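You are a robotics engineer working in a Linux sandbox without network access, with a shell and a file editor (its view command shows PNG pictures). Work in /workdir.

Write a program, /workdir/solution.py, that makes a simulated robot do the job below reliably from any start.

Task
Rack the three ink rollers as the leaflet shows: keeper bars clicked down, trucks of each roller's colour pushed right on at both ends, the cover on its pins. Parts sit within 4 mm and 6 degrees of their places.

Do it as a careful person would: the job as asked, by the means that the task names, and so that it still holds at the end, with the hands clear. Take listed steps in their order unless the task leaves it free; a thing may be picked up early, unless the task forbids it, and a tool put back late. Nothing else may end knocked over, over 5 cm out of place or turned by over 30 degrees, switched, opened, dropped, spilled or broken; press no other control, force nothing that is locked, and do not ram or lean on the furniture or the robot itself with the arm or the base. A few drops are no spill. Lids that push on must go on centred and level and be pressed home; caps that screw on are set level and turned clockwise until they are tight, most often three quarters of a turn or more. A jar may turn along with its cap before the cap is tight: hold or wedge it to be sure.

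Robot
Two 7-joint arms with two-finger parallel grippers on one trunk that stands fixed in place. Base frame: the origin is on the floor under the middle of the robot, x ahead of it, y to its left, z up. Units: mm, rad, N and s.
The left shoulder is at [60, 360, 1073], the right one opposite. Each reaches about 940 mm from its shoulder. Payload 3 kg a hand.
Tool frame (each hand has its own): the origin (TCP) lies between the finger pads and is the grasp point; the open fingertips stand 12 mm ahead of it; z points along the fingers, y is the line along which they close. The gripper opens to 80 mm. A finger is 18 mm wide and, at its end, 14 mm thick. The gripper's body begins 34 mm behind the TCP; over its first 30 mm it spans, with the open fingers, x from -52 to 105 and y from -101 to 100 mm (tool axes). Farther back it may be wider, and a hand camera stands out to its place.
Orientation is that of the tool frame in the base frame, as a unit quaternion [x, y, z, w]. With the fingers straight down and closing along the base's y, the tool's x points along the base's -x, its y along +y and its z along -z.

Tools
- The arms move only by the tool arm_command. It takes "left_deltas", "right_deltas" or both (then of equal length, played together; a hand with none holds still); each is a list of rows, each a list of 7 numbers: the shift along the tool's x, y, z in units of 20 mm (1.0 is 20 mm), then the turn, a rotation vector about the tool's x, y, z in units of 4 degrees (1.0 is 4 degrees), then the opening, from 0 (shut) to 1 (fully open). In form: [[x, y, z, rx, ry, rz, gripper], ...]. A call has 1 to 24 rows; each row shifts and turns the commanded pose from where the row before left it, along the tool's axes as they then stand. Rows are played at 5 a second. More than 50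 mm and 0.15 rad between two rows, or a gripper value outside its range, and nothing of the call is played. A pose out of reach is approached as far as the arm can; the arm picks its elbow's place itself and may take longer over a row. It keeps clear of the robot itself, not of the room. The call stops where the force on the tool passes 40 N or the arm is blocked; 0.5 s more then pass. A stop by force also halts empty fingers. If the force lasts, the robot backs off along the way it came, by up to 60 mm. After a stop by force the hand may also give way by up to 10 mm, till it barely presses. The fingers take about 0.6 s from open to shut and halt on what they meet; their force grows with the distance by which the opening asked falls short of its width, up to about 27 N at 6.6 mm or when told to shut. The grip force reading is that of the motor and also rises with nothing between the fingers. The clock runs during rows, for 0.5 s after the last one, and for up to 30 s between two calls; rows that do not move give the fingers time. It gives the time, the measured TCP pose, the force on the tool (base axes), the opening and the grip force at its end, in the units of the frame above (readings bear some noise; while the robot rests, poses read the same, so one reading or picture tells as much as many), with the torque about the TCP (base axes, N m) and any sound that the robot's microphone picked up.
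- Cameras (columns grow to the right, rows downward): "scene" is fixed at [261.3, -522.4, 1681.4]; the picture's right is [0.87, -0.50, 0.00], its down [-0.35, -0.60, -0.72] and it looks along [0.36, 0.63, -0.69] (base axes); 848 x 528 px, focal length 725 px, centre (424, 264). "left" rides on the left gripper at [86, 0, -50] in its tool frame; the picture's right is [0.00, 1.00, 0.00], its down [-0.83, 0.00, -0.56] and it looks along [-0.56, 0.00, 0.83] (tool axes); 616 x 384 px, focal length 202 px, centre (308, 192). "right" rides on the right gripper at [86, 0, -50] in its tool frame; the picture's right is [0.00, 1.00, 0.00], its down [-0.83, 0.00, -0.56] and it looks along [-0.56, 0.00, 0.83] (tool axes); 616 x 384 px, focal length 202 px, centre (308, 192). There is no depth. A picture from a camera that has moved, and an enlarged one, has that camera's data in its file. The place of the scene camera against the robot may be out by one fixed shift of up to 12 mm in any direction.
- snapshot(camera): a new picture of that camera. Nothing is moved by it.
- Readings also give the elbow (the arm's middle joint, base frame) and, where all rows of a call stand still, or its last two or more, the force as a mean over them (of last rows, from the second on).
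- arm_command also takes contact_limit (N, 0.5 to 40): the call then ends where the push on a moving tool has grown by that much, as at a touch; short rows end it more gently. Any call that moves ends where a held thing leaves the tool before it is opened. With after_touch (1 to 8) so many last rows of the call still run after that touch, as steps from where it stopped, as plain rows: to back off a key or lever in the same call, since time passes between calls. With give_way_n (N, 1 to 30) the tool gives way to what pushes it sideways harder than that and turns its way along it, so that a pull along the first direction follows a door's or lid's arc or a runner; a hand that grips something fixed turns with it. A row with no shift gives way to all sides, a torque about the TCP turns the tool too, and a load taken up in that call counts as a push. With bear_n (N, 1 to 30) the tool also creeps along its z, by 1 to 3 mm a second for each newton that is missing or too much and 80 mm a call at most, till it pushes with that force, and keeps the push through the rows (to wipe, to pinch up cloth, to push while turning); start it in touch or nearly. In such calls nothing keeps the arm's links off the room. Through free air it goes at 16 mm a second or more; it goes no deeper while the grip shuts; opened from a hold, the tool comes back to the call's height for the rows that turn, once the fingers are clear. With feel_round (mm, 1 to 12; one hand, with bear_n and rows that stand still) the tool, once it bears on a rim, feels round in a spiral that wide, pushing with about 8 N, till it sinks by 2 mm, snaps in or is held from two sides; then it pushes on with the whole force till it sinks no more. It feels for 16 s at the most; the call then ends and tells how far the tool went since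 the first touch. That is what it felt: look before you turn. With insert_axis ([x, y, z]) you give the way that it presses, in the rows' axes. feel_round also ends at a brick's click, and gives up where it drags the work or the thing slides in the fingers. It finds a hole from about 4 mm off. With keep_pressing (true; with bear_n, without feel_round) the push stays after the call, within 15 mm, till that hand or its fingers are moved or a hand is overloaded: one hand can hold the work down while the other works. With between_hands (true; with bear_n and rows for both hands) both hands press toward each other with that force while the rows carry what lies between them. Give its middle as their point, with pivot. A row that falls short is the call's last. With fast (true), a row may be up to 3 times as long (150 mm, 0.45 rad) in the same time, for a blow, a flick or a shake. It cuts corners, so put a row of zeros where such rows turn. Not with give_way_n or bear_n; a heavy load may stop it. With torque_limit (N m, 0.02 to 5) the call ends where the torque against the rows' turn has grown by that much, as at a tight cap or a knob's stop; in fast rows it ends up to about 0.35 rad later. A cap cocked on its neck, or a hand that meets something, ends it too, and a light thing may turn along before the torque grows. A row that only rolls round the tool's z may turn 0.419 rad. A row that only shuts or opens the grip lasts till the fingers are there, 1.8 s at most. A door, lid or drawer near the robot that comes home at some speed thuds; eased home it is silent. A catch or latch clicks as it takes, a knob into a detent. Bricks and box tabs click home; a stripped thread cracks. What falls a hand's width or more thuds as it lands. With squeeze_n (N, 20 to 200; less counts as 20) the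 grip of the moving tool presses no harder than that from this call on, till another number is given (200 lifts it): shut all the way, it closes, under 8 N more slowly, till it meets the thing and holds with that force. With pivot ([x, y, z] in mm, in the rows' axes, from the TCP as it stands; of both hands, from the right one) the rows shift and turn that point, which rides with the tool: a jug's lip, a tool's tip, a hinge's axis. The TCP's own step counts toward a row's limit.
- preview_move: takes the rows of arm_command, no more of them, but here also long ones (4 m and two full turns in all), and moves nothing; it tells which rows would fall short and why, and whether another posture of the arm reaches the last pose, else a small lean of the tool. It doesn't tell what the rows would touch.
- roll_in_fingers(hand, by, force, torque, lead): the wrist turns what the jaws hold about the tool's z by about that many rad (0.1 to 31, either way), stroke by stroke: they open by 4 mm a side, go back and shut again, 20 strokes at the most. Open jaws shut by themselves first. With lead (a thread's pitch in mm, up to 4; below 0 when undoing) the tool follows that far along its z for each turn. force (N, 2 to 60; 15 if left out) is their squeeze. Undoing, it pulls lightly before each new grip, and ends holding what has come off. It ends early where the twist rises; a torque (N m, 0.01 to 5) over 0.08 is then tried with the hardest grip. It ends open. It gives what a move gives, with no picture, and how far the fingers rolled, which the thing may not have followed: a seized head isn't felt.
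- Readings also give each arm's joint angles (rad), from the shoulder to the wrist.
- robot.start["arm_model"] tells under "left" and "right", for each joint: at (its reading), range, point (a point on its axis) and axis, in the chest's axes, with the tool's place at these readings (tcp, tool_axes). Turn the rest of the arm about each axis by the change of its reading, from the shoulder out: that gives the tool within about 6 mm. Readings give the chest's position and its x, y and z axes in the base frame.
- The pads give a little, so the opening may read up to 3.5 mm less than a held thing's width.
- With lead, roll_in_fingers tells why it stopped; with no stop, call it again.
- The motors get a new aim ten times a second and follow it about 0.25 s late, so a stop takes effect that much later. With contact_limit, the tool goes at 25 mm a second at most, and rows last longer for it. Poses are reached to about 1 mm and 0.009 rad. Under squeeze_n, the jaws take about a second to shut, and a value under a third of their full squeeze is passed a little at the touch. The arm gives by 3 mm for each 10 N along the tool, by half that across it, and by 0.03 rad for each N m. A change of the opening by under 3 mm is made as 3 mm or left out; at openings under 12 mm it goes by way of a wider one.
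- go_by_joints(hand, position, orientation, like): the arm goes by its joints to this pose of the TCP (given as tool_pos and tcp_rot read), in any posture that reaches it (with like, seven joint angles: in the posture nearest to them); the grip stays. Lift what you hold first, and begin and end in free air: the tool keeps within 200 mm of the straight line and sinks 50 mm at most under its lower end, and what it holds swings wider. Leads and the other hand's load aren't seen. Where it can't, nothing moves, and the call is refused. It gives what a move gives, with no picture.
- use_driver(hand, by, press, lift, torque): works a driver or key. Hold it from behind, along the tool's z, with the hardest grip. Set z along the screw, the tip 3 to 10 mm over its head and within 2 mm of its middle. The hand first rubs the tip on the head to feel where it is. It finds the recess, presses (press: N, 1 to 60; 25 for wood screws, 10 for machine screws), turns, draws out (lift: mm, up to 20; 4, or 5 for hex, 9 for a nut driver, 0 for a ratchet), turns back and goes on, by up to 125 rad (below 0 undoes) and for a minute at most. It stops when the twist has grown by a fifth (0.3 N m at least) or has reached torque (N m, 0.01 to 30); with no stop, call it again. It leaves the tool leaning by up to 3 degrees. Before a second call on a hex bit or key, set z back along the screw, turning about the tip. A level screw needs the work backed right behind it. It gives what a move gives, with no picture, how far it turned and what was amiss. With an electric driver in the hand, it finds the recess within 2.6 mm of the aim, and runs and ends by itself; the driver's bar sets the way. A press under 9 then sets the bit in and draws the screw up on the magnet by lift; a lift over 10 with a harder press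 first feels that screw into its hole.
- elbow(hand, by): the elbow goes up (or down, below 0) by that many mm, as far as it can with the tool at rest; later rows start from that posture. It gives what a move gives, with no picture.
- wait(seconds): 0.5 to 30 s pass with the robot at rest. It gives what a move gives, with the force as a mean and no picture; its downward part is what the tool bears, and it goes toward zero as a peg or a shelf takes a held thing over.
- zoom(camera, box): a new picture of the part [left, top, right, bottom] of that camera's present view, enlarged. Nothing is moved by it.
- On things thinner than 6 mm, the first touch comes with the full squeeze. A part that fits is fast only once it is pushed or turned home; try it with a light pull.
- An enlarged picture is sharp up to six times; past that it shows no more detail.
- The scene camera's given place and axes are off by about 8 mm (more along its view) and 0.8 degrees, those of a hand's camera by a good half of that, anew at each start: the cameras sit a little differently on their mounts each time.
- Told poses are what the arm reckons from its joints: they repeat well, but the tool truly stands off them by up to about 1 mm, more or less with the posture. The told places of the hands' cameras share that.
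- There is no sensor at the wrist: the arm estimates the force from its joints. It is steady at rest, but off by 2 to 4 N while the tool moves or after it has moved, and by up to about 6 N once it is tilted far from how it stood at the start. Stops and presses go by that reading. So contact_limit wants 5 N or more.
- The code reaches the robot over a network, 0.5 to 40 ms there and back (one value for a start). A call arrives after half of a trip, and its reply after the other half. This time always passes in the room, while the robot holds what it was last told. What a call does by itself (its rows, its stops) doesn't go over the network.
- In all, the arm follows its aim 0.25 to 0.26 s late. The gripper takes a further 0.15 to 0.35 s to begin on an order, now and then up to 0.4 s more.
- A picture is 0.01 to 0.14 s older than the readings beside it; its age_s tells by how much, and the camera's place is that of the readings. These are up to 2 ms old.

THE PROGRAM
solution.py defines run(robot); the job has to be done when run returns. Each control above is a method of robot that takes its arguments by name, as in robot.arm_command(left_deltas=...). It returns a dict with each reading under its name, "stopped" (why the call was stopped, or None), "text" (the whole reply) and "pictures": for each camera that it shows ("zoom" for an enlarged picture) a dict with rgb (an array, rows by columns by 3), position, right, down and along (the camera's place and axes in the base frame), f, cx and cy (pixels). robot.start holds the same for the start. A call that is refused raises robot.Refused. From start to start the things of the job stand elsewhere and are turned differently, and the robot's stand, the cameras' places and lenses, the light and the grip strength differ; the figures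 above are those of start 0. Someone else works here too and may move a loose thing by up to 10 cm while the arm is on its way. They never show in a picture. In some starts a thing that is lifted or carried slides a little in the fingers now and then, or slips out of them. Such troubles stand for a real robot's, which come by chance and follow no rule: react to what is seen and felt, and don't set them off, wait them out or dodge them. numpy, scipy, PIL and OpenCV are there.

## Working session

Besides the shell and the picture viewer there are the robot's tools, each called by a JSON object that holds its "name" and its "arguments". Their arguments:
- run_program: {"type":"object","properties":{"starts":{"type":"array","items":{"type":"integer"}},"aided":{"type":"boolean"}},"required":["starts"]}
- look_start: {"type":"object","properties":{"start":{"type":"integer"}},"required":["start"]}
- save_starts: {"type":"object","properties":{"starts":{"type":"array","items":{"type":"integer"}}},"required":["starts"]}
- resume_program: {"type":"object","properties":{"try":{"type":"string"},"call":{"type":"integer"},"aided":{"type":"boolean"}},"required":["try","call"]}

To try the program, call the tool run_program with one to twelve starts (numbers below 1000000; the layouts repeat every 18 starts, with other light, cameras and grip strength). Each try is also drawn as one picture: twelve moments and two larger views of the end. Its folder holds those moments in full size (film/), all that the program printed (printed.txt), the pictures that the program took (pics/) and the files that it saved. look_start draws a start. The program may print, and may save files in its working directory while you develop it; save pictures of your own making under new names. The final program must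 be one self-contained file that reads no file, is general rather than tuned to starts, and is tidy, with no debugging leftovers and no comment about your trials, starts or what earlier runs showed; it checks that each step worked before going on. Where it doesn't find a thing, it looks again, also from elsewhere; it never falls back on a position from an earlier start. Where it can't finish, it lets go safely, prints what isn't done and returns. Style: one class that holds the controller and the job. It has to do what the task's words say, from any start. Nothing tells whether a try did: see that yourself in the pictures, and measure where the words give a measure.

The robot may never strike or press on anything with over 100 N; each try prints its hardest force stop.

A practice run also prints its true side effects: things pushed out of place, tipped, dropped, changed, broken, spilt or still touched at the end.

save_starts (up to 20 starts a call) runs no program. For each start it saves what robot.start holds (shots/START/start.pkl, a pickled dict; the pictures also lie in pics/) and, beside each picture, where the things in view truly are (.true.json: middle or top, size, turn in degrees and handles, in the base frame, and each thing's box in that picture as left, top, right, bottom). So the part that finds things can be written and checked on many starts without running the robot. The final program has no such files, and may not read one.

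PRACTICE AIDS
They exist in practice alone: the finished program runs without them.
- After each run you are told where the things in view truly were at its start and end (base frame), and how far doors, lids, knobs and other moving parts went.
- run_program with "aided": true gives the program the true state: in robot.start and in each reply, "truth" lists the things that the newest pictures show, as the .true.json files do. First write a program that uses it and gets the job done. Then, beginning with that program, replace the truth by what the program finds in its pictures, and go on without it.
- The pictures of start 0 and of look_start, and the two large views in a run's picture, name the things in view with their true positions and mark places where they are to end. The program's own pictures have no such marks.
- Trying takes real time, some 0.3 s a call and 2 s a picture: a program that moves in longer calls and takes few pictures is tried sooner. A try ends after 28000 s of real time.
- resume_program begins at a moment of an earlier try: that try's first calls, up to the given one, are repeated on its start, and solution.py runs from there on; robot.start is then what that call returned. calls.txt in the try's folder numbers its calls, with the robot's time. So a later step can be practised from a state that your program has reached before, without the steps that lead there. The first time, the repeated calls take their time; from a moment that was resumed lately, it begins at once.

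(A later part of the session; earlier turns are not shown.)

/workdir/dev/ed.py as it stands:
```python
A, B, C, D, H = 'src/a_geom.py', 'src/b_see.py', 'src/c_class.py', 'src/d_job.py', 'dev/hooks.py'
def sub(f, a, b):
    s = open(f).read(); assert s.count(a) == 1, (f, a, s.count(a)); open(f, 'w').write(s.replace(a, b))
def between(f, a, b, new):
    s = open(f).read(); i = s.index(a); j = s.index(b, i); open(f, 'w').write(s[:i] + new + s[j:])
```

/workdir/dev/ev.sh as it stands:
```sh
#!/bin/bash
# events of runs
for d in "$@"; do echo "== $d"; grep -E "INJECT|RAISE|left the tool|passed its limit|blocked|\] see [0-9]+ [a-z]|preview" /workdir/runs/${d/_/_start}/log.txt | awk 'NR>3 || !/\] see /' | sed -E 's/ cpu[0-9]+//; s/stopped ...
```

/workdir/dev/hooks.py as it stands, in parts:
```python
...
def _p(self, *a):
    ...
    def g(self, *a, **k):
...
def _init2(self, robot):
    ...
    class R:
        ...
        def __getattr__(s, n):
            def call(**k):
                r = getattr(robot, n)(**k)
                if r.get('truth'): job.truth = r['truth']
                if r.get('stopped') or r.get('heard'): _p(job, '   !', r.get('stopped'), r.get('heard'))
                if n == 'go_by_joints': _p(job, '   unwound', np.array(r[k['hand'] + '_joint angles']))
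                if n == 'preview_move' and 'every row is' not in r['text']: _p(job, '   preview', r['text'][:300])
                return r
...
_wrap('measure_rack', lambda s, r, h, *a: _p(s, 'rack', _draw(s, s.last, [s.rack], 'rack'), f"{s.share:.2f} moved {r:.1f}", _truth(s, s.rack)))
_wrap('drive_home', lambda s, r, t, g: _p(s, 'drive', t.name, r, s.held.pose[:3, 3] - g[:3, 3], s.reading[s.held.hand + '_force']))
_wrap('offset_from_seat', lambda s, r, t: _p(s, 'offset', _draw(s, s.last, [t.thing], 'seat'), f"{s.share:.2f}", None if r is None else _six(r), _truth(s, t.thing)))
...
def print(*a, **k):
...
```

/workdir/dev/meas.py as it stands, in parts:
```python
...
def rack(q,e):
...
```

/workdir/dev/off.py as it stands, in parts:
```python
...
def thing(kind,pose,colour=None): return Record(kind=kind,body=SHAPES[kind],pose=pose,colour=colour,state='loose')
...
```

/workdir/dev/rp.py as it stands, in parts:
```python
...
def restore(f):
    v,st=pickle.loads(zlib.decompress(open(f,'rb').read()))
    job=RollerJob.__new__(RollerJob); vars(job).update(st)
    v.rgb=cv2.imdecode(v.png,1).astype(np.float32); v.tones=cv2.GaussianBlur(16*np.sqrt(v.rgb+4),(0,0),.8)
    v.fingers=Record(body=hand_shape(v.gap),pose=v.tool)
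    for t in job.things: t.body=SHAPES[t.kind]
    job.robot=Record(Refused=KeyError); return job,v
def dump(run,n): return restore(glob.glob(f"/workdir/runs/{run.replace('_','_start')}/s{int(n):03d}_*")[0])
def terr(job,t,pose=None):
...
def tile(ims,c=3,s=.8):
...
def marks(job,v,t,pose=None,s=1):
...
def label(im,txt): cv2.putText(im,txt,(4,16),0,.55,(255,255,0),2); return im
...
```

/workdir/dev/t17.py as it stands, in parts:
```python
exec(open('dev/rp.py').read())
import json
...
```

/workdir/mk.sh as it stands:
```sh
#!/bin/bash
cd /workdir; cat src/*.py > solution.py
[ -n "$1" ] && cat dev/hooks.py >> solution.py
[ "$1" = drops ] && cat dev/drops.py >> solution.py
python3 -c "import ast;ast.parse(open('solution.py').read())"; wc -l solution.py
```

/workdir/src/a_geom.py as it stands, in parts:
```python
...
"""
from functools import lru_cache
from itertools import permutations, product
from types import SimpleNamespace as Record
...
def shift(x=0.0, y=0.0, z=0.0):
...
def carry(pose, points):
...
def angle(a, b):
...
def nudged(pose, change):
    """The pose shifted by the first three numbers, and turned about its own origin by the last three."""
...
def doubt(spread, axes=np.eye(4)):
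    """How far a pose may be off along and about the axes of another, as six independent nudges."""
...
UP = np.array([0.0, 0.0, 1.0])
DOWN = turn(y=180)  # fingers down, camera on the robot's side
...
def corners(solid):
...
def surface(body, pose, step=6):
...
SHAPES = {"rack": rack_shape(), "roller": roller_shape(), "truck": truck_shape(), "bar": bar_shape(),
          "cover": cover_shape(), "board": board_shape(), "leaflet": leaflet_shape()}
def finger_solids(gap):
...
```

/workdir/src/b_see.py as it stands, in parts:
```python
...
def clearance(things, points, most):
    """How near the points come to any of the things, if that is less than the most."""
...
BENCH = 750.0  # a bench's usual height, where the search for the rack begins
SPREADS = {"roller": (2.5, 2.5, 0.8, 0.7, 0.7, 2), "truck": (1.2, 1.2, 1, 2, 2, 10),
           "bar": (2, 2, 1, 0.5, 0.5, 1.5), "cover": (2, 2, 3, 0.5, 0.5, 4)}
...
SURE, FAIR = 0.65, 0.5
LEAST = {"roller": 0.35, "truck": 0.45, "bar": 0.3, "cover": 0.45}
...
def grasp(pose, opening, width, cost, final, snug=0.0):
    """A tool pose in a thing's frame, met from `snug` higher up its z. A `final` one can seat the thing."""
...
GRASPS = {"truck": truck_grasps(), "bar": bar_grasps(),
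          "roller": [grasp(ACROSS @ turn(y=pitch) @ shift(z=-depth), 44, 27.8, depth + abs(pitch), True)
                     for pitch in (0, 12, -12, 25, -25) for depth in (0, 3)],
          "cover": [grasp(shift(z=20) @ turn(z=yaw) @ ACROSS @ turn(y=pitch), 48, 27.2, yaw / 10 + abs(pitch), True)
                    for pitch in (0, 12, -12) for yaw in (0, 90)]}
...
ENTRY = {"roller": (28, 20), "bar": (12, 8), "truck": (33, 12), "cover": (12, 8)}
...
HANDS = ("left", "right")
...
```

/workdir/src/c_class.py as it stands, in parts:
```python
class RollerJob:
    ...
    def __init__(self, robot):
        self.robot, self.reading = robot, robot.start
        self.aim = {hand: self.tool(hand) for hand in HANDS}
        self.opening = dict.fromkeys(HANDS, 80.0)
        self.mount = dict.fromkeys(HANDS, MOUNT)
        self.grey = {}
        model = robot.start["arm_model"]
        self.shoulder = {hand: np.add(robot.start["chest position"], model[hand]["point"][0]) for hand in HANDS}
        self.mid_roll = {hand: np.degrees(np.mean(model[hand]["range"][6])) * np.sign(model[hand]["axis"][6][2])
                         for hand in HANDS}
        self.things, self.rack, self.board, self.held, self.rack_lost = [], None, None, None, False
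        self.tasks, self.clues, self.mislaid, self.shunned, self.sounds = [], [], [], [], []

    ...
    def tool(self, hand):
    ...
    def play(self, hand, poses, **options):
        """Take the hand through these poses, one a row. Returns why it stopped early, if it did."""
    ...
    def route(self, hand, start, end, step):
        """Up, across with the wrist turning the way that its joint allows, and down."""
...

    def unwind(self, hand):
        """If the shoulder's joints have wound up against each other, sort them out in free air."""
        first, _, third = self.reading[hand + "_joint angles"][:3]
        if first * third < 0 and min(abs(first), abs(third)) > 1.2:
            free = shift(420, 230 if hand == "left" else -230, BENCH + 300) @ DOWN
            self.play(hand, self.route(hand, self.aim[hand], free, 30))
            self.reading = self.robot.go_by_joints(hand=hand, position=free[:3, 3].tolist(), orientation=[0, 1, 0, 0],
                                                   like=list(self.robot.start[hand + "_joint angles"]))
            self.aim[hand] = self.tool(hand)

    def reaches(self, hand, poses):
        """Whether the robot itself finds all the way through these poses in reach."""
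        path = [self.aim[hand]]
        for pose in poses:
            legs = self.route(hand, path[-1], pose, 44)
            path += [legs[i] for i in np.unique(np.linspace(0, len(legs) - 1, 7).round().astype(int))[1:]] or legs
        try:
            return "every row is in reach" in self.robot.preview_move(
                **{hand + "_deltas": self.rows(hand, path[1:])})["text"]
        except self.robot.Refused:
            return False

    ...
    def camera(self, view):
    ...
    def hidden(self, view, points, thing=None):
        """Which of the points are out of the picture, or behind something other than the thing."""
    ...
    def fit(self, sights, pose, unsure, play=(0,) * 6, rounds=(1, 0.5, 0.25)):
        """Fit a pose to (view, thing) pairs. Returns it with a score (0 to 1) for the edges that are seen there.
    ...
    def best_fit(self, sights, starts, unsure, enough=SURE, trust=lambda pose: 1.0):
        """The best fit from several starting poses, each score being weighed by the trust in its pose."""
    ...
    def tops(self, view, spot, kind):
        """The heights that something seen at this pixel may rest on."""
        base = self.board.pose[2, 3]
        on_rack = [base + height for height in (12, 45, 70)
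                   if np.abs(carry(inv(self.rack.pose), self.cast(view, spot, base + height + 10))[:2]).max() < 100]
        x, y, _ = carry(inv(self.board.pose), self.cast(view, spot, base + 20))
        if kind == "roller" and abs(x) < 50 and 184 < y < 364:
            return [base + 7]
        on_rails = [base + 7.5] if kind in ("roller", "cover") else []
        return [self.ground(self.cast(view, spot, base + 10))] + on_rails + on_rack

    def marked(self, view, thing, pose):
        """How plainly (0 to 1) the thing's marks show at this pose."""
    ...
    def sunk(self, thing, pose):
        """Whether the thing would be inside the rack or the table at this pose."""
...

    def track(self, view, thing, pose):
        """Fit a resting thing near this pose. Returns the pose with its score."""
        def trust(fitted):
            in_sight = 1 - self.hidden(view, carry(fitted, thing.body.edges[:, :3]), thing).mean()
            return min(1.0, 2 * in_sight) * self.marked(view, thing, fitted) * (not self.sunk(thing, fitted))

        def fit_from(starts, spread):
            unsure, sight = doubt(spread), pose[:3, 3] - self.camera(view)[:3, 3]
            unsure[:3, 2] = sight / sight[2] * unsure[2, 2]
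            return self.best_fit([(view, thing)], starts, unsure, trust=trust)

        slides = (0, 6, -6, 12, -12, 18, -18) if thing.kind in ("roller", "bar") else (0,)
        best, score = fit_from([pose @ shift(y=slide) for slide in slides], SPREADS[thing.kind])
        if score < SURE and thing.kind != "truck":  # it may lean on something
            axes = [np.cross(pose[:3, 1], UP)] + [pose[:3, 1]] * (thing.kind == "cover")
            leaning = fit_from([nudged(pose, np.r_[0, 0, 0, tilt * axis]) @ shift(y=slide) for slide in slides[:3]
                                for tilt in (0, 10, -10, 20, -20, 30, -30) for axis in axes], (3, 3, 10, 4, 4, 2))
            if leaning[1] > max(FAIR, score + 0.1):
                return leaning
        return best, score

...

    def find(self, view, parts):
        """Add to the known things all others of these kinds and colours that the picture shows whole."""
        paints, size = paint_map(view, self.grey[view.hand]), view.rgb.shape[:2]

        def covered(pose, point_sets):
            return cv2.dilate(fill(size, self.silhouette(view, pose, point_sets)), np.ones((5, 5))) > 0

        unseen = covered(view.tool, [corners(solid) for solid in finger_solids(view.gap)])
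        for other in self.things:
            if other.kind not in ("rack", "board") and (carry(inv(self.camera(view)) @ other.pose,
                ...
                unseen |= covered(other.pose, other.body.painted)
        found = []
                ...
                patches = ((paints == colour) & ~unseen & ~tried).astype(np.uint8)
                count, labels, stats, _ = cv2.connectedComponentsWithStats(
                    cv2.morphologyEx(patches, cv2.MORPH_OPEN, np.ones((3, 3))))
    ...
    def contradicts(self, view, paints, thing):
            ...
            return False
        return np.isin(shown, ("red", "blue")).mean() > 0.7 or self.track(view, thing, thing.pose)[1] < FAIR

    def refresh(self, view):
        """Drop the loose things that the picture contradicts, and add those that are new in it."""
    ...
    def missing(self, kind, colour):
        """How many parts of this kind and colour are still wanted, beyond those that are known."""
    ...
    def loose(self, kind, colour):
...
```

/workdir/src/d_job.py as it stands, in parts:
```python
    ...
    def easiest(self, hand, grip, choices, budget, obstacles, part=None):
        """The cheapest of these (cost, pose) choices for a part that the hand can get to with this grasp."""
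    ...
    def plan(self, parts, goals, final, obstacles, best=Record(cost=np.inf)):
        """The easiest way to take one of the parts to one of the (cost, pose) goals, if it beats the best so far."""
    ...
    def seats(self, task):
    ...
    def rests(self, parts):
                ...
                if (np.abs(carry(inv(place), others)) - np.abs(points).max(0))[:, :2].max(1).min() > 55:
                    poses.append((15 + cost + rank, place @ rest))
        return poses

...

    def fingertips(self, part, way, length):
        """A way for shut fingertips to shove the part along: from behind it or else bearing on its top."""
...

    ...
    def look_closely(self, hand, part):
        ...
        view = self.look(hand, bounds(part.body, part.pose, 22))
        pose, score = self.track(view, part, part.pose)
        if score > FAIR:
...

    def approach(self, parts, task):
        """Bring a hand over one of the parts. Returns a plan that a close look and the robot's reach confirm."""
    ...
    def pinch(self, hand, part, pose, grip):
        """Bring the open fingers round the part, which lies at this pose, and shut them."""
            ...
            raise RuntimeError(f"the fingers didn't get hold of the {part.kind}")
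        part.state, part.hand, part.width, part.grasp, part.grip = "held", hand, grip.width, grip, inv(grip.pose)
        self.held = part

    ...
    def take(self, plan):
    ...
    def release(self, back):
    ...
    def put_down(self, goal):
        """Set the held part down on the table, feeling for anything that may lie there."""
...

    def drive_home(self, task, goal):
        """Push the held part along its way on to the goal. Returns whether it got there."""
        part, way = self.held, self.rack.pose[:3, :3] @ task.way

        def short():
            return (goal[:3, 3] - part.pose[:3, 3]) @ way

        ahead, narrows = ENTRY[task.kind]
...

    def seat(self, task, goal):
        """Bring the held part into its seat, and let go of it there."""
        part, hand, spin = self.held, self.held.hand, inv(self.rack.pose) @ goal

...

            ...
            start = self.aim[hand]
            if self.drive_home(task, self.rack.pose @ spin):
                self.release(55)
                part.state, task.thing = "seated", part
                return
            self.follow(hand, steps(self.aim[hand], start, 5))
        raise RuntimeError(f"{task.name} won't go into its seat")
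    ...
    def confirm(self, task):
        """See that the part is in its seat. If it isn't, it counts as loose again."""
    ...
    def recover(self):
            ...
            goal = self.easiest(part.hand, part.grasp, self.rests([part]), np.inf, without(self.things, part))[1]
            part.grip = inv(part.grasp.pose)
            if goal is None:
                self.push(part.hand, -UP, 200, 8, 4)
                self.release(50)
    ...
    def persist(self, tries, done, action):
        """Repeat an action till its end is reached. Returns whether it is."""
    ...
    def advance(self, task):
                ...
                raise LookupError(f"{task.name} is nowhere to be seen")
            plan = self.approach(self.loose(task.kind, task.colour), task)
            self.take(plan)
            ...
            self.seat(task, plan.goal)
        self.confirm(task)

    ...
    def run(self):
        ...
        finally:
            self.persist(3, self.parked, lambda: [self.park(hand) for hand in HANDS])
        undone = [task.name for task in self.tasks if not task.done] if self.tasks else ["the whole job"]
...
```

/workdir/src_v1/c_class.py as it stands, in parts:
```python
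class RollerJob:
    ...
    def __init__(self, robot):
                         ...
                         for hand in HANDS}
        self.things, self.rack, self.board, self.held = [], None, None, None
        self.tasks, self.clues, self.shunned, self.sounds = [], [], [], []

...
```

```bash
cd /workdir && cp -r src src_v2 && cat > tmp/e.py <<'EOF'
exec(open('dev/ed.py').read())
between(C, "    def unwind(self, hand):", "    def reaches(", '''    def unwind(self, hand):
        """If the shoulder's joints have wound up against each other, sort them out where the upper arm is upright."""
        first, _, third = self.reading[hand + "_joint angles"][:3]
        if first * third < 0 and min(abs(first), abs(third)) > 1.2:
            place = [515.0, 360.0 if hand == "left" else -360.0, BENCH + 170]
            self.play(hand, self.route(hand, self.aim[hand], shift(*place) @ DOWN, 30))
            with suppress(self.robot.Refused):
                self.reading = self.robot.elbow(hand=hand, by=200)
                self.reading = self.robot.go_by_joints(hand=hand, position=place, orientation=[0, 1, 0, 0],
                                                       like=list(self.robot.start[hand + "_joint angles"]))
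            self.aim[hand] = self.tool(hand)

''')
sub(A, "from functools import lru_cache\n", "from contextlib import suppress\nfrom functools import lru_cache\n")
sub(C, '''        on_rack = [base + height for height in (12, 45, 70)
''', '''        on_rack = [base + height for height in ((82,) if kind == "cover" else (12, 45, 70))
''')
between(C, "    def track(self, view, thing, pose):", "    def find(self, view, parts):", '''    def track(self, view, thing, guesses):
        """Fit a resting thing near the best of these (merit, pose) guesses. Returns the pose with its score."""
        eye, body = self.camera(view)[:3, 3], thing.body
        slides = (0, 6, -6, 12, -12, 18, -18) if thing.kind in ("roller", "bar") else (0,)

        def trust(pose):
            in_sight = 1 - self.hidden(view, carry(pose, body.edges[:, :3]), thing).mean()
            return min(1.0, 2 * in_sight) * self.marked(view, thing, pose) * (not self.sunk(thing, pose))

        def tilted(pose, tilt):
            """The pose, tilted with its foot on the same top and its middle at the same place in the picture."""
            middle, moved = carry(pose, body.centres[0]), nudged(pose, np.r_[0, 0, 0, tilt])
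            moved[:3, 3] += middle - carry(moved, body.centres[0])
            rise = carry(pose, body.points)[:, 2].min() - carry(moved, body.points)[:, 2].min()
            return shift(*(middle - eye) / (middle - eye)[2] * rise) @ moved

        def flat(pose):
            return [pose @ shift(y=slide) for slide in slides]

        def leaning(pose):
            axes = [np.cross(pose[:3, 1], UP)] + [pose[:3, 1]] * (thing.kind == "cover")
            return [tilted(pose, tilt * axis) @ shift(y=slide)
                    for slide in slides[:3] for tilt in (0, 8, -8, 16, -16, 24, -24, 32, -32) for axis in axes]

        def best_of(starts, spread):
            fits = []
            for merit, pose in guesses:
                unsure, sight = doubt(spread), pose[:3, 3] - eye
                unsure[:3, 2] = sight / sight[2] * unsure[2, 2]
                fitted, score = self.best_fit([(view, thing)], starts(pose), unsure, trust=trust)
                fits.append(((merit + score) * (score > LEAST[thing.kind]), score, fitted))
            return max(fits, key=lambda fit: fit[:2])[:0:-1]

        best, score = best_of(flat, SPREADS[thing.kind])
        if score < SURE and thing.kind != "truck":
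            other = best_of(leaning, (3, 3, 10, 4, 4, 3))
            if other[1] > max(FAIR, score + 0.1):
                return other
        return best, score

    def identify(self, view, thing, evidence, blob):
        """The pose of the thing that best explains a patch of its colour, if any does."""
        likely = []
        for rank, top in enumerate(self.tops(view, np.argwhere(blob).mean(0)[::-1], thing.kind)):
            guesses = self.guesses(view, thing, evidence, blob, top)
            least = max([0.7] + [match - 0.25 for match, _ in guesses])
            likely += [(match / 2 - 0.03 * rank, pose) for match, pose in guesses if match > least]
        pose, score = self.track(view, thing, likely) if likely else (None, 0)
        return pose if score > LEAST[thing.kind] else None

''')
sub(C, "self.track(view, thing, thing.pose)[1]", "self.track(view, thing, [(0, thing.pose)])[1]")
sub(D, "self.track(view, part, part.pose)", "self.track(view, part, [(0, part.pose)])")
between(C, "        unseen = covered(view.tool", "                count, labels, stats", '''        def explained(kind, colour):
            """What the fingers and the known things fill of the picture. The cover's knob can be before any of them."""
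            mask = covered(view.tool, [corners(solid) for solid in finger_solids(view.gap)])
            for other in self.things:
                ahead = (carry(inv(self.camera(view)) @ other.pose, other.body.points)[:, 2] > 0).any()
                below = kind == "cover" and other.state == "seated" and other.colour != colour
                if ahead and not below and other.kind not in ("rack", "board"):
                    mask |= covered(other.pose, other.body.painted)
            return mask

        found = []
        for kind, colour in parts:
            unseen, tried = explained(kind, colour), np.zeros(size, bool)
            while True:
                patches = ((paints == colour) & ~unseen & ~tried).astype(np.uint8)
''')
sub(C, "self.things, self.rack, self.board, self.held, self.rack_lost = [], None, None, None, False",
       "self.things, self.rack, self.board, self.held = [], None, None, None\n        self.rack_lost, self.moves = False, 0")
sub(D, "poses.append((15 + cost + rank, place @ rest))", "poses.append((15 * (1 + self.moves) + cost + rank, place @ rest))")
sub(D, "    def fingertips(", '''    def in_the_way(self, task):
        """The loose thing that keeps the task's part or the hand from the seat, if one does."""
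        points = np.vstack([surface(SHAPES[task.kind], self.rack.pose @ shift(*-out * task.way) @ task.seat)
                            for out in range(0, ENTRY[task.kind][0] + 1, 4)])
        shut = all(self.easiest(hand, grip, self.seats(task), np.inf, self.things)[1] is None
                   for grip, hand in product(GRASPS[task.kind], HANDS) if grip.final)
        near = [(clearance([thing], points, 100), thing) for thing in self.things if thing.state == "loose"]
        gap, nearest = min(near, key=lambda pair: pair[0], default=(100, None))
        return [nearest] if gap < (100 if shut else 2) else []

    def entered(self, part, task):
        """Whether a loose part already sits on the last stretch of the way into the task's seat."""
        pose = inv(self.rack.pose) @ part.pose
        offset, (ahead, narrows) = task.seat[:3, 3] - pose[:3, 3], ENTRY[task.kind]
        return (norm(np.cross(offset, task.way)) < 2.5 and offset @ task.way < ahead - narrows + 1
                and norm(np.cross(pose[:3, 1], task.seat[:3, 1])) < 0.08)

    def fingertips(''')
sub(D, '''        part.state, part.hand, part.width, part.grasp, part.grip = "held", hand, grip.width, grip, inv(grip.pose)
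''', '''        part.state, part.hand, part.width, part.setbacks = "held", hand, grip.width, 0
        part.grasp, part.grip = grip, inv(grip.pose)
''')
sub(D, '''            if self.drive_home(task, self.rack.pose @ spin):
                self.release(55)
                part.state, task.thing = "seated", part
                return
''', '''            if self.drive_home(task):
                return
''')
sub(D, '''    def drive_home(self, task, goal):
        """Push the held part along its way on to the goal. Returns whether it got there."""
        part, way = self.held, self.rack.pose[:3, :3] @ task.way

        def short():
            return (goal[:3, 3] - part.pose[:3, 3]) @ way
''', '''    def drive_home(self, task):
        """Push the held part along its way into the seat. Returns whether it got there."""
        part, way = self.held, self.rack.pose[:3, :3] @ task.way

        def short():
            return (self.rack.pose @ task.seat - part.pose)[:3, 3] @ way
''')
sub(D, '"""Bring the held part into its seat, and let go of it there."""', '"""Bring the held part into its seat."""')
sub(D, '''            part.grip = inv(part.grasp.pose)
            if goal is None:
''', '''            part.grip, part.setbacks = inv(part.grasp.pose), part.setbacks + 1
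            if goal is None or part.setbacks > 2:
''')
between(D, "            plan = self.approach(self.loose(task.kind, task.colour), task)", "        self.confirm(task)", '''            plan = self.approach(self.in_the_way(task) or self.loose(task.kind, task.colour), task)
            if plan.final and self.entered(plan.part, task):
                self.pinch(plan.hand, plan.part, plan.start, plan.grasp)
                self.drive_home(task)
            else:
                self.take(plan)
                if not plan.final:
                    self.moves += 1
                    return self.put_down(plan.goal)
                self.seat(task, plan.goal)
            self.release(55)
            plan.part.state, task.thing, self.moves = "seated", plan.part, 0
''')
sub(D, "self.persist(3, self.parked,", "self.persist(5, self.parked,")
sub(H, "lambda s, r, t, g: _p(s, 'drive', t.name, r, s.held.pose[:3, 3] - g[:3, 3],", "lambda s, r, t: _p(s, 'drive', t.name, r, (s.held.pose - s.rack.pose @ t.seat)[:3, 3],")
sub(H, "                r = getattr(robot, n)(**k)\n", "                try: r = getattr(robot, n)(**k)\n                except robot.Refused as e: _p(job, 'RAISE refused', n, e); raise\n")
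sub('dev/rp.py', "job.robot=Record(Refused=KeyError);", "job.robot=Record(Refused=KeyError); job.moves=getattr(job,'moves',0);")
EOF
python3 tmp/e.py && ./mk.sh && cat dev/t6.py | head -40
cat > dev/t20.py <<'EOF'
exec(open('/workdir/dev/rp.py').read())
ims=[]
for a in sys.argv[1:]:
    if '_' in a: run=a; continue
    job,v=dump(run,a); t0=time.process_time(); r=job.refresh(v)
    print(run,a,f'{time.process_time()-t0:.1f}s',[(t.colour,t.kind,terr(job,t),round(angle(t.pose[:3,2],UP)),round(job.track(v,t,[(0,t.pose)])[1],2)) for t in r])
    ims.append(label(marks(job,v,r[0]) if r else v.rgb.astype('u1'),f'{run} {a}'))
tile(ims)
EOF
export OMP_NUM_THREADS=1; python3 dev/t20.py 026_121 82 83 84 026_125 78 79 80
```

```text
1677 solution.py
exec(open('dev/off.py').read())
def world(n):
    d,V=load(n); r=d['rack']
    robot=Record(start={'arm_model':d['model'],'chest position':[0,0,1073],'left_tool_pos':[380,450,1030],'right_tool_pos':[380,-450,1030],'left_tcp_rot':[0,1,0,0],'right_tcp_rot':[0,1,0,0]})
    job=RollerJob(robot); job.mount=dict(CAL[n])
    job.rack=make_thing('rack','pale',shift(*r),'fixed'); job.things=[job.rack]
    job.find_board(V['wide']); job.learn_grey(V['wide']); job.learn_grey(V['s2'])
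    leaflet=make_thing('leaflet','pale',None,'fixed'); usual=job.board.pose@shift(177,-25,-6); view=V['leaf']
    starts=[pose@turn(y=-60) for pose in around(usual,(20,140),20)]
    leaflet.pose,share=job.best_fit([(view,leaflet)],starts,doubt((8,12,3,.2,3,1.5)),.8)
    panel=carry(leaflet.pose,list(product(range(165,246),range(95),[0])))
    im=sample(view.rgb,job.project(view,panel).reshape(81,95,2)); order=ink_order(im)
    job.things.append(leaflet); job.tasks=task_list(INKS)
    job.info=(six(job.board.pose)-np.r_[r+[45,0,0],0,0,0],round(share,2),six(leaflet.pose)-np.r_[r,0,0,0],order); job.im=im
    return d,V,job
if __name__=='__main__':
  ims=[]
  for n in map(int,sys.argv[1:] or range(18,36)):
    t0=time.time(); d,V,job=world(n); ims.append(job.im); print(n,*job.info,round(time.time()-t0,1)); t0=time.time(); seen=set(); out=[]
    for k in('s2','s0','s1'): job.refresh(V[k])
    for t in job.things[3:]:
            c=carry(t.pose,[0,0,{'cover':14,'bar':10}.get(t.kind,0)])
            cand=[(norm(c-x['centre']),i) for i,x in enumerate(d['truth']) if x['name'].endswith(t.kind) and (t.kind in('bar','cover') or t.colour in x['name'])]
            e,i=min(cand); x=d['truth'][i]
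            if e<8: seen.add(i)
            if e>4.5 or t.kind=='bar' and min(t.pose[2,2],x['centre'][2]-760.5)<.5 or (t.kind=='truck' and abs(t.pose[2,1])>.2): out.append(f'{t.colour} {t.kind} e{e:.1f} z{t.pose[:3,2]} {c-d["rack"]}')
    miss=[x['name'] for i,x in enumerate(d['truth']) if i not in seen and 'rack' not in x['name'] and 'board' not in x['name'] and 'leaf' not in x['name']]
    print('   ',round(time.time()-t0,1),len(job.things)-3,len(job.clues),'MISS' if miss else '',*miss,'|',*out)
    pickle.dump([(t.kind,t.colour,t.pose,t.state) for t in job.things],open(f'data/w{n}.pkl','wb'))
  cv2.imwrite('tmp/a.png',np.hstack(ims)[::-1,::-1,::-1])
026_121 82 58.0s [('black', 'cover', array([0.88, 0.12, 2.6 ]), 0, np.float64(0.63))]
026_121 83 55.3s [('black', 'cover', array([ 0.99, -0.69,  2.19]), 0, np.float64(0.55))]
026_121 84 55.9s [('black', 'cover', array([0.44, 0.49, 2.37]), 0, np.float64(0.65))]
026_125 78 42.8s [('black', 'cover', array([-0.59, -0.54,  2.49]), 33, np.float64(0.59))]
026_125 79 37.3s [('black', 'cover', array([-0.72,  1.91,  3.72]), 33, np.float64(0.53))]
026_125 80 36.1s [('black', 'cover', array([-0.48, -1.17,  1.36]), 33, np.float64(0.67))]
```

```bash
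cd /workdir && cat > tmp/e.py <<'EOF'
exec(open('dev/ed.py').read())
sub(C, '''        if score < SURE and thing.kind != "truck":
            other''', '''        expected = thing.pose is not None or self.missing(thing.kind, thing.colour) > 0
        if score < SURE and expected and thing.kind != "truck":
            other''')
EOF
python3 tmp/e.py; export OMP_NUM_THREADS=1; cp -r data/ tmp/data_bak; (python3 dev/t6.py $(seq 18 26) > tmp/o1 & python3 dev/t6.py $(seq 27 35) > tmp/o2; wait); grep -h '^    ' tmp/o1 tmp/o2 | cut -c1-250; ./mk.sh drops
```

```text
    10.8 12 0  | brass bar e0.7 z[1.   0.03 0.  ] [168.47  36.22   6.66]
    8.9 12 0  |
    4.7 12 0  |
    10.3 12 0  | brass bar e2.3 z[-0.99 -0.11 -0.01] [137.85  32.68   7.02]
    10.5 12 0  | brass bar e1.0 z[1.   0.06 0.  ] [187.84  55.05   6.81]
    8.4 12 0  |
    11.1 12 0  |
    9.0 12 0  | brass bar e0.7 z[-0.96  0.29 -0.  ] [178.14  81.61   6.46]
    6.4 12 0  |
    7.6 12 0  |
    9.4 12 0  |
    8.2 12 0  | brass bar e1.0 z[1.   0.04 0.  ] [127.22  69.48   6.13]
    9.7 12 0  |
    5.8 12 0  | brass bar e0.8 z[-0.99  0.11 -0.  ] [162.15  34.27   6.23]
    7.8 12 0  |
    5.5 12 0  |
    7.0 12 0  | brass bar e0.9 z[ 0.98 -0.19  0.  ] [133.51  12.67   6.34]
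    10.2 12 0  | brass bar e1.2 z[1.   0.01 0.  ] [116.04  20.95   6.24] brass bar e1.1 z[0.99 0.1  0.  ] [169.1   67.47   6.07]
1790 solution.py[ WARN:0@72.402] global loadsave.cpp:1063 imwrite_ Unsupported depth image for selected encoder is fallbacked to CV_8U.
[ WARN:0@81.674] global loadsave.cpp:1063 imwrite_ Unsupported depth image for selected encoder is fallbacked to CV_8U.
```

```bash
cd /workdir && ./mk.sh drops && grep -n "def in_the_way\|def entered\|suppress\|expected = " src/*.py; ls runs | tail -3
```

```text
1790 solution.py
src/a_geom.py:7:from contextlib import suppress
src/c_class.py:172:            with suppress(self.robot.Refused):
src/c_class.py:414:        expected = thing.pose is not None or self.missing(thing.kind, thing.colour) > 0
src/d_job.py:79:    def in_the_way(self, task):
src/d_job.py:89:    def entered(self, part, task):
026_start97
027_start101
028_start101
```

{"name": "run_program", "arguments": {"starts": [101,120,121,122,125,126], "aided": true}}

```text
start 101: the program ran to its end; ended at 1029 s after 570 calls; force stops 1, the hardest at 40 N; side effects: none; picture: runs/029_start101/film.png
truly, at the start (base frame, mm): black ink roller middle [647.0, 434.0, 773.0], turned 0.0 degrees; black roller truck middle [729.0, 11.0, 766.0], turned 149.0 degrees; black roller truck middle [774.0, -115.0, 766.0], turned -90.0 degrees; red ink roller middle [647.0, 374.0, 773.0], turned 0.0 degrees; red roller truck middle [722.0, -101.0, 766.0], turned 23.0 degrees; red roller truck middle [776.0, -165.0, 766.0], turned -90.0 degrees; blue ink roller middle [647.0, 494.0, 773.0], turned 0.0 degrees; blue roller truck middle [721.0, -165.0, 766.0], turned -90.0 degrees; blue roller truck middle [769.0, 6.0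, 766.0], turned 10.0 degrees; dust cover middle [592.0, -120.0, 774.0], turned -90.0 degrees; keeper bar middle [730.0, 229.0, 759.0], turned 71.0 degrees; keeper bar middle [777.0, 160.0, 762.0], turned 0.0 degrees; roller rack middle [602.0, 160.0, 789.0], turned -90.0 degrees; roller board middle [647.0, 160.0, 757.0], turned -90.0 degrees
truly, at the end (base frame, mm): black ink roller middle [546.0, 161.0, 808.0], turned -90.0 degrees; black roller truck middle [547.0, 257.0, 807.0], turned -90.0 degrees; black roller truck middle [546.0, 62.0, 807.0], turned -90.0 degrees; red ink roller middle [602.0, 161.0, 808.0], turned -90.0 degrees; red roller truck middle [602.0, 257.0, 807.0], turned -90.0 degrees; red roller truck middle [602.0, 62.0, 807.0], turned -90.0 degrees; blue ink roller middle [658.0, 161.0, 808.0], turned -90.0 degrees; blue roller truck middle [658.0, 62.0, 807.0], turned -90.0 degrees; blue roller truck middle [658.0, 258.0, 807.0], turned -90.0 degrees; dust cover middle [602.0, 159.0, 844.0], turned -90.0 degrees; keeper bar middle [602.0, 76.0, 829.0], turned 90.0 degrees; keeper bar middle [602.0, 243.0, 829.0], turned -90.0 degrees; roller rack middle [602.0, 160.0, 789.0], turned -90.0 degrees
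The rollers are racked and covered. (14 setbacks)
time 1030 cpu 261 (14 setbacks)

start 120: the program ran to its end; ended at 1010 s after 641 calls; force stops 0; side effects: none; picture: runs/029_start120/film.png
truly, at the start (base frame, mm): black ink roller middle [647.0, 434.0, 773.0], turned 0.0 degrees; black roller truck middle [721.0, -65.0, 766.0], turned -90.0 degrees; black roller truck middle [774.0, -115.0, 766.0], turned -90.0 degrees; red ink roller middle [647.0, 374.0, 773.0], turned 0.0 degrees; red roller truck middle [721.0, -115.0, 766.0], turned -90.0 degrees; red roller truck middle [774.0, -165.0, 766.0], turned -90.0 degrees; blue ink roller middle [647.0, 494.0, 773.0], turned 0.0 degrees; blue roller truck middle [721.0, -165.0, 766.0], turned -90.0 degrees; blue roller truck middle [759.0, -10.0, 766.0], turned 60.0 degrees; dust cover middle [592.0, -120.0, 774.0], turned -90.0 degrees; keeper bar middle [732.0, 160.0, 762.0], turned 0.0 degrees; keeper bar middle [777.0, 160.0, 762.0], turned 0.0 degrees; roller rack middle [602.0, 160.0, 789.0], turned -90.0 degrees; roller board middle [647.0, 160.0, 757.0], turned -90.0 degrees; roller leaflet middle [924.0, 174.0, 873.0], turned -89.0 degrees
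truly, at the end (base frame, mm): black ink roller middle [547.0, 162.0, 808.0], turned -90.0 degrees; black roller truck middle [547.0, 63.0, 807.0], turned -90.0 degrees; black roller truck middle [547.0, 258.0, 807.0], turned 90.0 degrees; red ink roller middle [603.0, 161.0, 808.0], turned -90.0 degrees; red roller truck middle [604.0, 258.0, 807.0], turned -90.0 degrees; red roller truck middle [602.0, 63.0, 807.0], turned -90.0 degrees; blue ink roller middle [659.0, 160.0, 808.0], turned -90.0 degrees; blue roller truck middle [659.0, 63.0, 807.0], turned -90.0 degrees; blue roller truck middle [659.0, 258.0, 807.0], turned -90.0 degrees; dust cover middle [602.0, 161.0, 844.0], turned -90.0 degrees; keeper bar middle [603.0, 244.0, 829.0], turned 90.0 degrees; keeper bar middle [603.0, 77.0, 829.0], turned -90.0 degrees; roller rack middle [603.0, 160.0, 789.0], turned -90.0 degrees
The rollers are racked and covered. (8 setbacks)
time 1010 cpu 85 (8 setbacks)

start 121: the program ran to its end; ended at 986 s after 475 calls; force stops 0; side effects: none; picture: runs/029_start121/film.png
truly, at the start (base frame, mm): black ink roller middle [647.0, 434.0, 773.0], turned 0.0 degrees; black roller truck middle [747.0, -33.0, 766.0], turned 91.0 degrees; black roller truck middle [775.0, -74.0, 767.0], turned -31.0 degrees; red ink roller middle [647.0, 374.0, 773.0], turned 0.0 degrees; red roller truck middle [723.0, -115.0, 766.0], turned -90.0 degrees; red roller truck middle [776.0, -165.0, 766.0], turned -90.0 degrees; blue ink roller middle [647.0, 494.0, 773.0], turned 0.0 degrees; blue roller truck middle [723.0, -165.0, 766.0], turned -90.0 degrees; blue roller truck middle [792.0, -14.0, 766.0], turned -170.0 degrees; dust cover middle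 [592.0, -120.0, 774.0], turned -90.0 degrees; keeper bar middle [732.0, 160.0, 762.0], turned 0.0 degrees; keeper bar middle [764.0, 194.0, 759.0], turned 171.0 degrees; roller rack middle [602.0, 160.0, 789.0], turned -90.0 degrees; roller board middle [647.0, 160.0, 757.0], turned -90.0 degrees
truly, at the end (base frame, mm): black ink roller middle [547.0, 159.0, 808.0], turned -90.0 degrees; black roller truck middle [547.0, 257.0, 807.0], turned 90.0 degrees; black roller truck middle [775.0, -75.0, 766.0], turned -23.0 degrees; red ink roller middle [603.0, 160.0, 808.0], turned -90.0 degrees; red roller truck middle [602.0, 258.0, 807.0], turned -90.0 degrees; red roller truck middle [775.0, -165.0, 766.0], turned -90.0 degrees; blue ink roller middle [658.0, 160.0, 808.0], turned -90.0 degrees; blue roller truck middle [424.0, 483.0, 758.0], turned -107.0 degrees; blue roller truck middle [658.0, 265.0, 759.0], turned -180.0 degrees; dust cover middle [395.0, 478.0, 754.0], turned -90.0 degrees; keeper bar middle [602.0, 243.0, 829.0], turned 90.0 degrees; keeper bar middle [603.0, 76.0, 829.0], turned -90.0 degrees; roller rack middle [602.0, 160.0, 789.0], turned -90.0 degrees
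Not done: the left blue truck, the right black truck, the right red truck, the right blue truck, the cover. (21 setbacks)
time 986 cpu 273 (21 setbacks)

start 122: the program ran to its end; ended at 1113 s after 637 calls; force stops 0; side effects: none; picture: runs/029_start122/film.png
truly, at the start (base frame, mm): black ink roller middle [647.0, 434.0, 773.0], turned 0.0 degrees; black roller truck middle [724.0, -34.0, 766.0], turned 124.0 degrees; black roller truck middle [774.0, -115.0, 766.0], turned -90.0 degrees; red ink roller middle [647.0, 374.0, 773.0], turned 0.0 degrees; red roller truck middle [721.0, -115.0, 766.0], turned -90.0 degrees; red roller truck middle [774.0, -165.0, 766.0], turned -90.0 degrees; blue ink roller middle [647.0, 494.0, 773.0], turned 0.0 degrees; blue roller truck middle [721.0, -165.0, 766.0], turned -90.0 degrees; blue roller truck middle [751.0, 41.0, 766.0], turned -171.0 degrees; dust cover middle [592.0, -120.0, 774.0], turned -90.0 degrees; keeper bar middle [732.0, 160.0, 762.0], turned 0.0 degrees; keeper bar middle [777.0, 160.0, 762.0], turned 0.0 degrees; roller rack middle [602.0, 160.0, 789.0], turned -90.0 degrees; roller board middle [647.0, 160.0, 757.0], turned -90.0 degrees; roller leaflet middle [920.0, 168.0, 873.0], turned -91.0 degrees
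truly, at the end (base frame, mm): black ink roller middle [546.0, 161.0, 808.0], turned -90.0 degrees; black roller truck middle [546.0, 62.0, 807.0], turned 90.0 degrees; black roller truck middle [547.0, 257.0, 807.0], turned 90.0 degrees; red ink roller middle [602.0, 161.0, 808.0], turned -90.0 degrees; red roller truck middle [603.0, 62.0, 807.0], turned 90.0 degrees; red roller truck middle [602.0, 257.0, 807.0], turned 90.0 degrees; blue ink roller middle [658.0, 161.0, 808.0], turned -90.0 degrees; blue roller truck middle [659.0, 62.0, 807.0], turned -90.0 degrees; blue roller truck middle [657.0, 258.0, 807.0], turned 90.0 degrees; dust cover middle [602.0, 159.0, 844.0], turned -90.0 degrees; keeper bar middle [602.0, 243.0, 829.0], turned 90.0 degrees; keeper bar middle [602.0, 76.0, 829.0], turned -90.0 degrees; roller rack middle [602.0, 160.0, 789.0], turned -90.0 degrees
The rollers are racked and covered. (9 setbacks)
time 1113 cpu 178 (9 setbacks)

start 125: the program ran to its end; ended at 1091 s after 583 calls; force stops 0; side effects: none; picture: runs/029_start125/film.png
truly, at the start (base frame, mm): black ink roller middle [647.0, 434.0, 773.0], turned 0.0 degrees; black roller truck middle [731.0, -28.0, 766.0], turned 120.0 degrees; black roller truck middle [776.0, -115.0, 766.0], turned -90.0 degrees; red ink roller middle [647.0, 374.0, 773.0], turned 0.0 degrees; red roller truck middle [723.0, -115.0, 766.0], turned -90.0 degrees; red roller truck middle [776.0, -165.0, 766.0], turned -90.0 degrees; blue ink roller middle [647.0, 494.0, 773.0], turned 0.0 degrees; blue roller truck middle [723.0, -165.0, 766.0], turned -90.0 degrees; blue roller truck middle [751.0, 28.0, 766.0], turned 147.0 degrees; dust cover middle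 [592.0, -120.0, 774.0], turned -90.0 degrees; keeper bar middle [719.0, 181.0, 759.0], turned 74.0 degrees; keeper bar middle [771.0, 227.0, 759.0], turned 79.0 degrees; roller rack middle [602.0, 160.0, 789.0], turned -90.0 degrees; roller board middle [647.0, 160.0, 757.0], turned -90.0 degrees
truly, at the end (base frame, mm): black ink roller middle [546.0, 160.0, 808.0], turned -90.0 degrees; black roller truck middle [546.0, 257.0, 807.0], turned -90.0 degrees; black roller truck middle [546.0, 62.0, 807.0], turned -90.0 degrees; red ink roller middle [602.0, 161.0, 808.0], turned -90.0 degrees; red roller truck middle [602.0, 257.0, 807.0], turned -90.0 degrees; red roller truck middle [602.0, 62.0, 807.0], turned -90.0 degrees; blue ink roller middle [658.0, 161.0, 808.0], turned -90.0 degrees; blue roller truck middle [658.0, 62.0, 807.0], turned -90.0 degrees; blue roller truck middle [658.0, 258.0, 807.0], turned -90.0 degrees; dust cover middle [603.0, 161.0, 844.0], turned -90.0 degrees; keeper bar middle [602.0, 243.0, 829.0], turned -90.0 degrees; keeper bar middle [602.0, 76.0, 829.0], turned -90.0 degrees; roller rack middle [602.0, 160.0, 789.0], turned -90.0 degrees
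The rollers are racked and covered. (8 setbacks)
time 1092 cpu 290 (8 setbacks)

start 126: the program ran to its end; ended at 961 s after 590 calls; force stops 0; side effects: none; picture: runs/029_start126/film.png
truly, at the start (base frame, mm): black ink roller middle [697.0, 484.0, 773.0], turned 0.0 degrees; black roller truck middle [771.0, -15.0, 766.0], turned -90.0 degrees; black roller truck middle [824.0, -65.0, 766.0], turned -90.0 degrees; red ink roller middle [697.0, 424.0, 773.0], turned 0.0 degrees; red roller truck middle [771.0, -65.0, 766.0], turned -90.0 degrees; red roller truck middle [824.0, -115.0, 766.0], turned -90.0 degrees; blue ink roller middle [697.0, 544.0, 773.0], turned 0.0 degrees; blue roller truck middle [771.0, -115.0, 766.0], turned -90.0 degrees; blue roller truck middle [833.0, 62.0, 766.0], turned 25.0 degrees; dust cover middle [642.0, -70.0, 774.0], turned -90.0 degrees; keeper bar middle [782.0, 210.0, 762.0], turned 0.0 degrees; keeper bar middle [821.0, 246.0, 759.0], turned 71.0 degrees
truly, at the end (base frame, mm): black ink roller middle [597.0, 211.0, 808.0], turned -90.0 degrees; black roller truck middle [598.0, 307.0, 807.0], turned -90.0 degrees; black roller truck middle [597.0, 112.0, 807.0], turned -89.0 degrees; red ink roller middle [654.0, 211.0, 808.0], turned -90.0 degrees; red roller truck middle [654.0, 307.0, 807.0], turned -90.0 degrees; red roller truck middle [654.0, 112.0, 807.0], turned -90.0 degrees; blue ink roller middle [710.0, 210.0, 808.0], turned -90.0 degrees; blue roller truck middle [710.0, 113.0, 807.0], turned -90.0 degrees; blue roller truck middle [709.0, 308.0, 807.0], turned -90.0 degrees; dust cover middle [653.0, 211.0, 844.0], turned -89.0 degrees; keeper bar middle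 [653.0, 293.0, 829.0], turned 90.0 degrees; keeper bar middle [654.0, 126.0, 829.0], turned -90.0 degrees; roller rack middle [654.0, 210.0, 789.0], turned -90.0 degrees
The rollers are racked and covered. (6 setbacks)
time 961 cpu 130 (6 setbacks)
```

```bash
cd /workdir && W=170 dev/ev.sh 029_121 | tail -48
```

```text
== 029_121
[145s] ! row 18 (left hand): the held thing left the tool; the commanded pose is now the measured one None
[165s] see 8 black roller [-39 26 53] err[-0. -1 -6];
[174s] R advance the roller isn't where it was
[186s] see 10 black roller [-37. 28 55] err[2 0 -4. ];
[245s] INJECT roller [18. 83 106]
[251s] see 16 red roller [66 220. 12] err[2 -0 -1];
[271s] ! row 4 (left hand): the held thing left the tool; the commanded pose is now the measured one None
[273s] ! row 1 (left hand): the held thing left the tool; the commanded pose is now the measured one None
[278s] see 20 red roller [-0 0 57] err[0 -0 1];
[289s] see 21 black truck [-725 -571 1] err[-871 -377. -11];
[328s] INJECT roller [56 0 83]
[336s] see 26 blue roller [55 0 58] err[-1. 0 2];
[450s] R travel the left hand didn't get where it was sent (out of reach)
[452s] R travel the left hand didn't get where it was sent (out of reach)
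[454s] R travel the left hand didn't get where it was sent (out of reach)
[457s] R travel the left hand didn't get where it was sent (out of reach)
[545s] INJECT truck [-0 136 90]
[552s] see 45 red truck [0 130 13] err[1 0. 0];
[619s] INJECT truck [56 136 60]
[626s] see 54 blue truck [56 104 6] err[1 -0 -0. ];
[646s] INJECT truck [12 -266 80]
[653s] see 56 blue truck [32 -278 13] err[4. -0 -11];
[703s] R advance the truck isn't where it was
[721s] R choose there is no clear way to take the truck
[747s] see 62 blue truck [56 104 6] err[0 -0 0];
[756s] R choose there is no clear way to take the truck
[778s] see 65 blue truck [56 104 6] err[1 -1 0];
[788s] R choose there is no clear way to take the truck
[809s] see 68 blue truck [56 104 6] err[1. -0 0];
[818s] R choose there is no clear way to take the truck
[841s] see 71 blue truck [56 104 6] err[0 -0 0];
[851s] R choose there is no clear way to take the truck
[873s] see 74 blue truck [56 104 6] err[1 -0 0];
[883s] R choose there is no clear way to take the truck
[906s] see 77 blue truck [56 104 6] err[1. -1 0];
[916s] R choose there is no clear way to take the truck
[940s] see 80 blue truck [56 104 6] err[1 -0 0];
[950s] R choose there is no clear way to take the truck
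[973s] see 83 blue truck [56 104 6] err[1. -0 0];
```

```bash
cd /workdir && W=130 dev/ev.sh 029_101 029_125 029_122
```

```text
== 029_101
[81s] ! row 10 (left hand): the held thing left the tool; the commanded pose is now the measured one None
[88s] see 5 brass bar [-178 296 -5] err[-0. -0 -0];
[113s] INJECT bar [-208 215 85]
[125s] see 7 brass bar [-199 239 -5] err[0. 0 -0];
[186s] INJECT roller [-57 -0 83]
[193s] see 12 blue truck [119 -325 13] err[1 -0 -0];
[204s] see 13 black roller [-55 0 57] err[-0 -0 1];
[294s] INJECT roller [56 0 83]
[301s] see 23 blue roller [54 0 58] err[-0 -1. 2];
[313s] see 24 black truck [-712 -550. 2. ] err[-883 -277. -12];
[400s] INJECT bar [-0 -83 103]
[414s] see 33 brass bar [0 -82 67] err[-0 -0 -0];
[458s] INJECT bar [1 -85 90]
[464s] ! row 4 (left hand): the force on the tool passed its limit at 40 N
[474s] R travel the left hand didn't get where it was sent (out of reach)
[476s] R travel the left hand didn't get where it was sent (out of reach)
[478s] R travel the left hand didn't get where it was sent (out of reach)
[480s] R travel the left hand didn't get where it was sent (out of reach)
[483s] R travel the left hand didn't get where it was sent (out of reach)
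[485s] R travel the left hand didn't get where it was sent (out of reach)
[488s] R travel the left hand didn't get where it was sent (out of reach)
[495s] R travel the left hand didn't get where it was sent (out of reach)
[842s] INJECT cover [-2 -55 136]
[918s] see 75 black cover [-10. -138 53] err[-0 -0 0];
[955s] see 76 black cover [-9 -139 54] err[-0 -1 2];
[1002s] INJECT cover [0 1 110]
== 029_125
[91s] INJECT bar [-232 319. 52]
[96s] see 5 brass bar [-204 320 -12] err[0. -0 -0];
[240s] INJECT roller [38 190 69]
[246s] see 13 red roller [46 214 20] err[0 -1. -0];
[262s] INJECT roller [40 191 70]
[266s] see 15 red roller [46 214 20] err[-0 -0 -0];
[358s] INJECT bar [-0 83 102]
[364s] see 27 brass bar [-0 83 68] err[-0 0 0];
[414s] INJECT bar [0 -83 137]
[426s] see 31 brass bar [-17 -82 68] err[-0 -0 1. ];
[872s] INJECT cover [-5 -195 131]
[882s] see 74 black cover [-3 -231 9] err[0 -1 2. ];
[916s] R advance the cover isn't where it was
[951s] see 76 black cover [-3 -230 8] err[0 -1. 0];
[985s] R advance the cover isn't where it was
[1020s] see 78 black cover [-3 -230 8. ] err[1. -1. 0];
== 029_122
[192s] INJECT bar [0 84 104]
[199s] see 19 brass bar [-0 83 68. ] err[-0 0 0];
[247s] INJECT bar [71 -49 120]
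[253s] see 23 brass bar [113 -28 -0] err[18 -1 -41. ];
[253s] R choose there is no clear way to take the bar
[270s] see 24 brass bar [93 -32. 40] err[0 -0 -0];
[302s] INJECT bar [12. -76 133]
[309s] see 26 brass bar [19 -86 66] err[0 -0 -0];
[349s] INJECT bar [-0 -84. 93]
[428s] INJECT truck [-117 122 146]
[442s] see 35 black truck [-241. 91 -5] err[-0 0 -0];
[541s] ! row 8 (left hand): the held thing left the tool; the commanded pose is now the measured one None
[548s] see 43 red truck [127 -167. 6] err[0 -0 -0];
[741s] R advance the truck isn't where it was
[754s] see 58 black truck [-215 -128 1] err[-0. 0 -0];
[991s] INJECT cover [-7 -252 97]
[1002s] see 82 black cover [-6 -281 10] err[1 -2 2];
[1039s] INJECT cover [0 -1 140]
[1049s] see 86 black cover [-3 0 79] err[0 -0 2];
```

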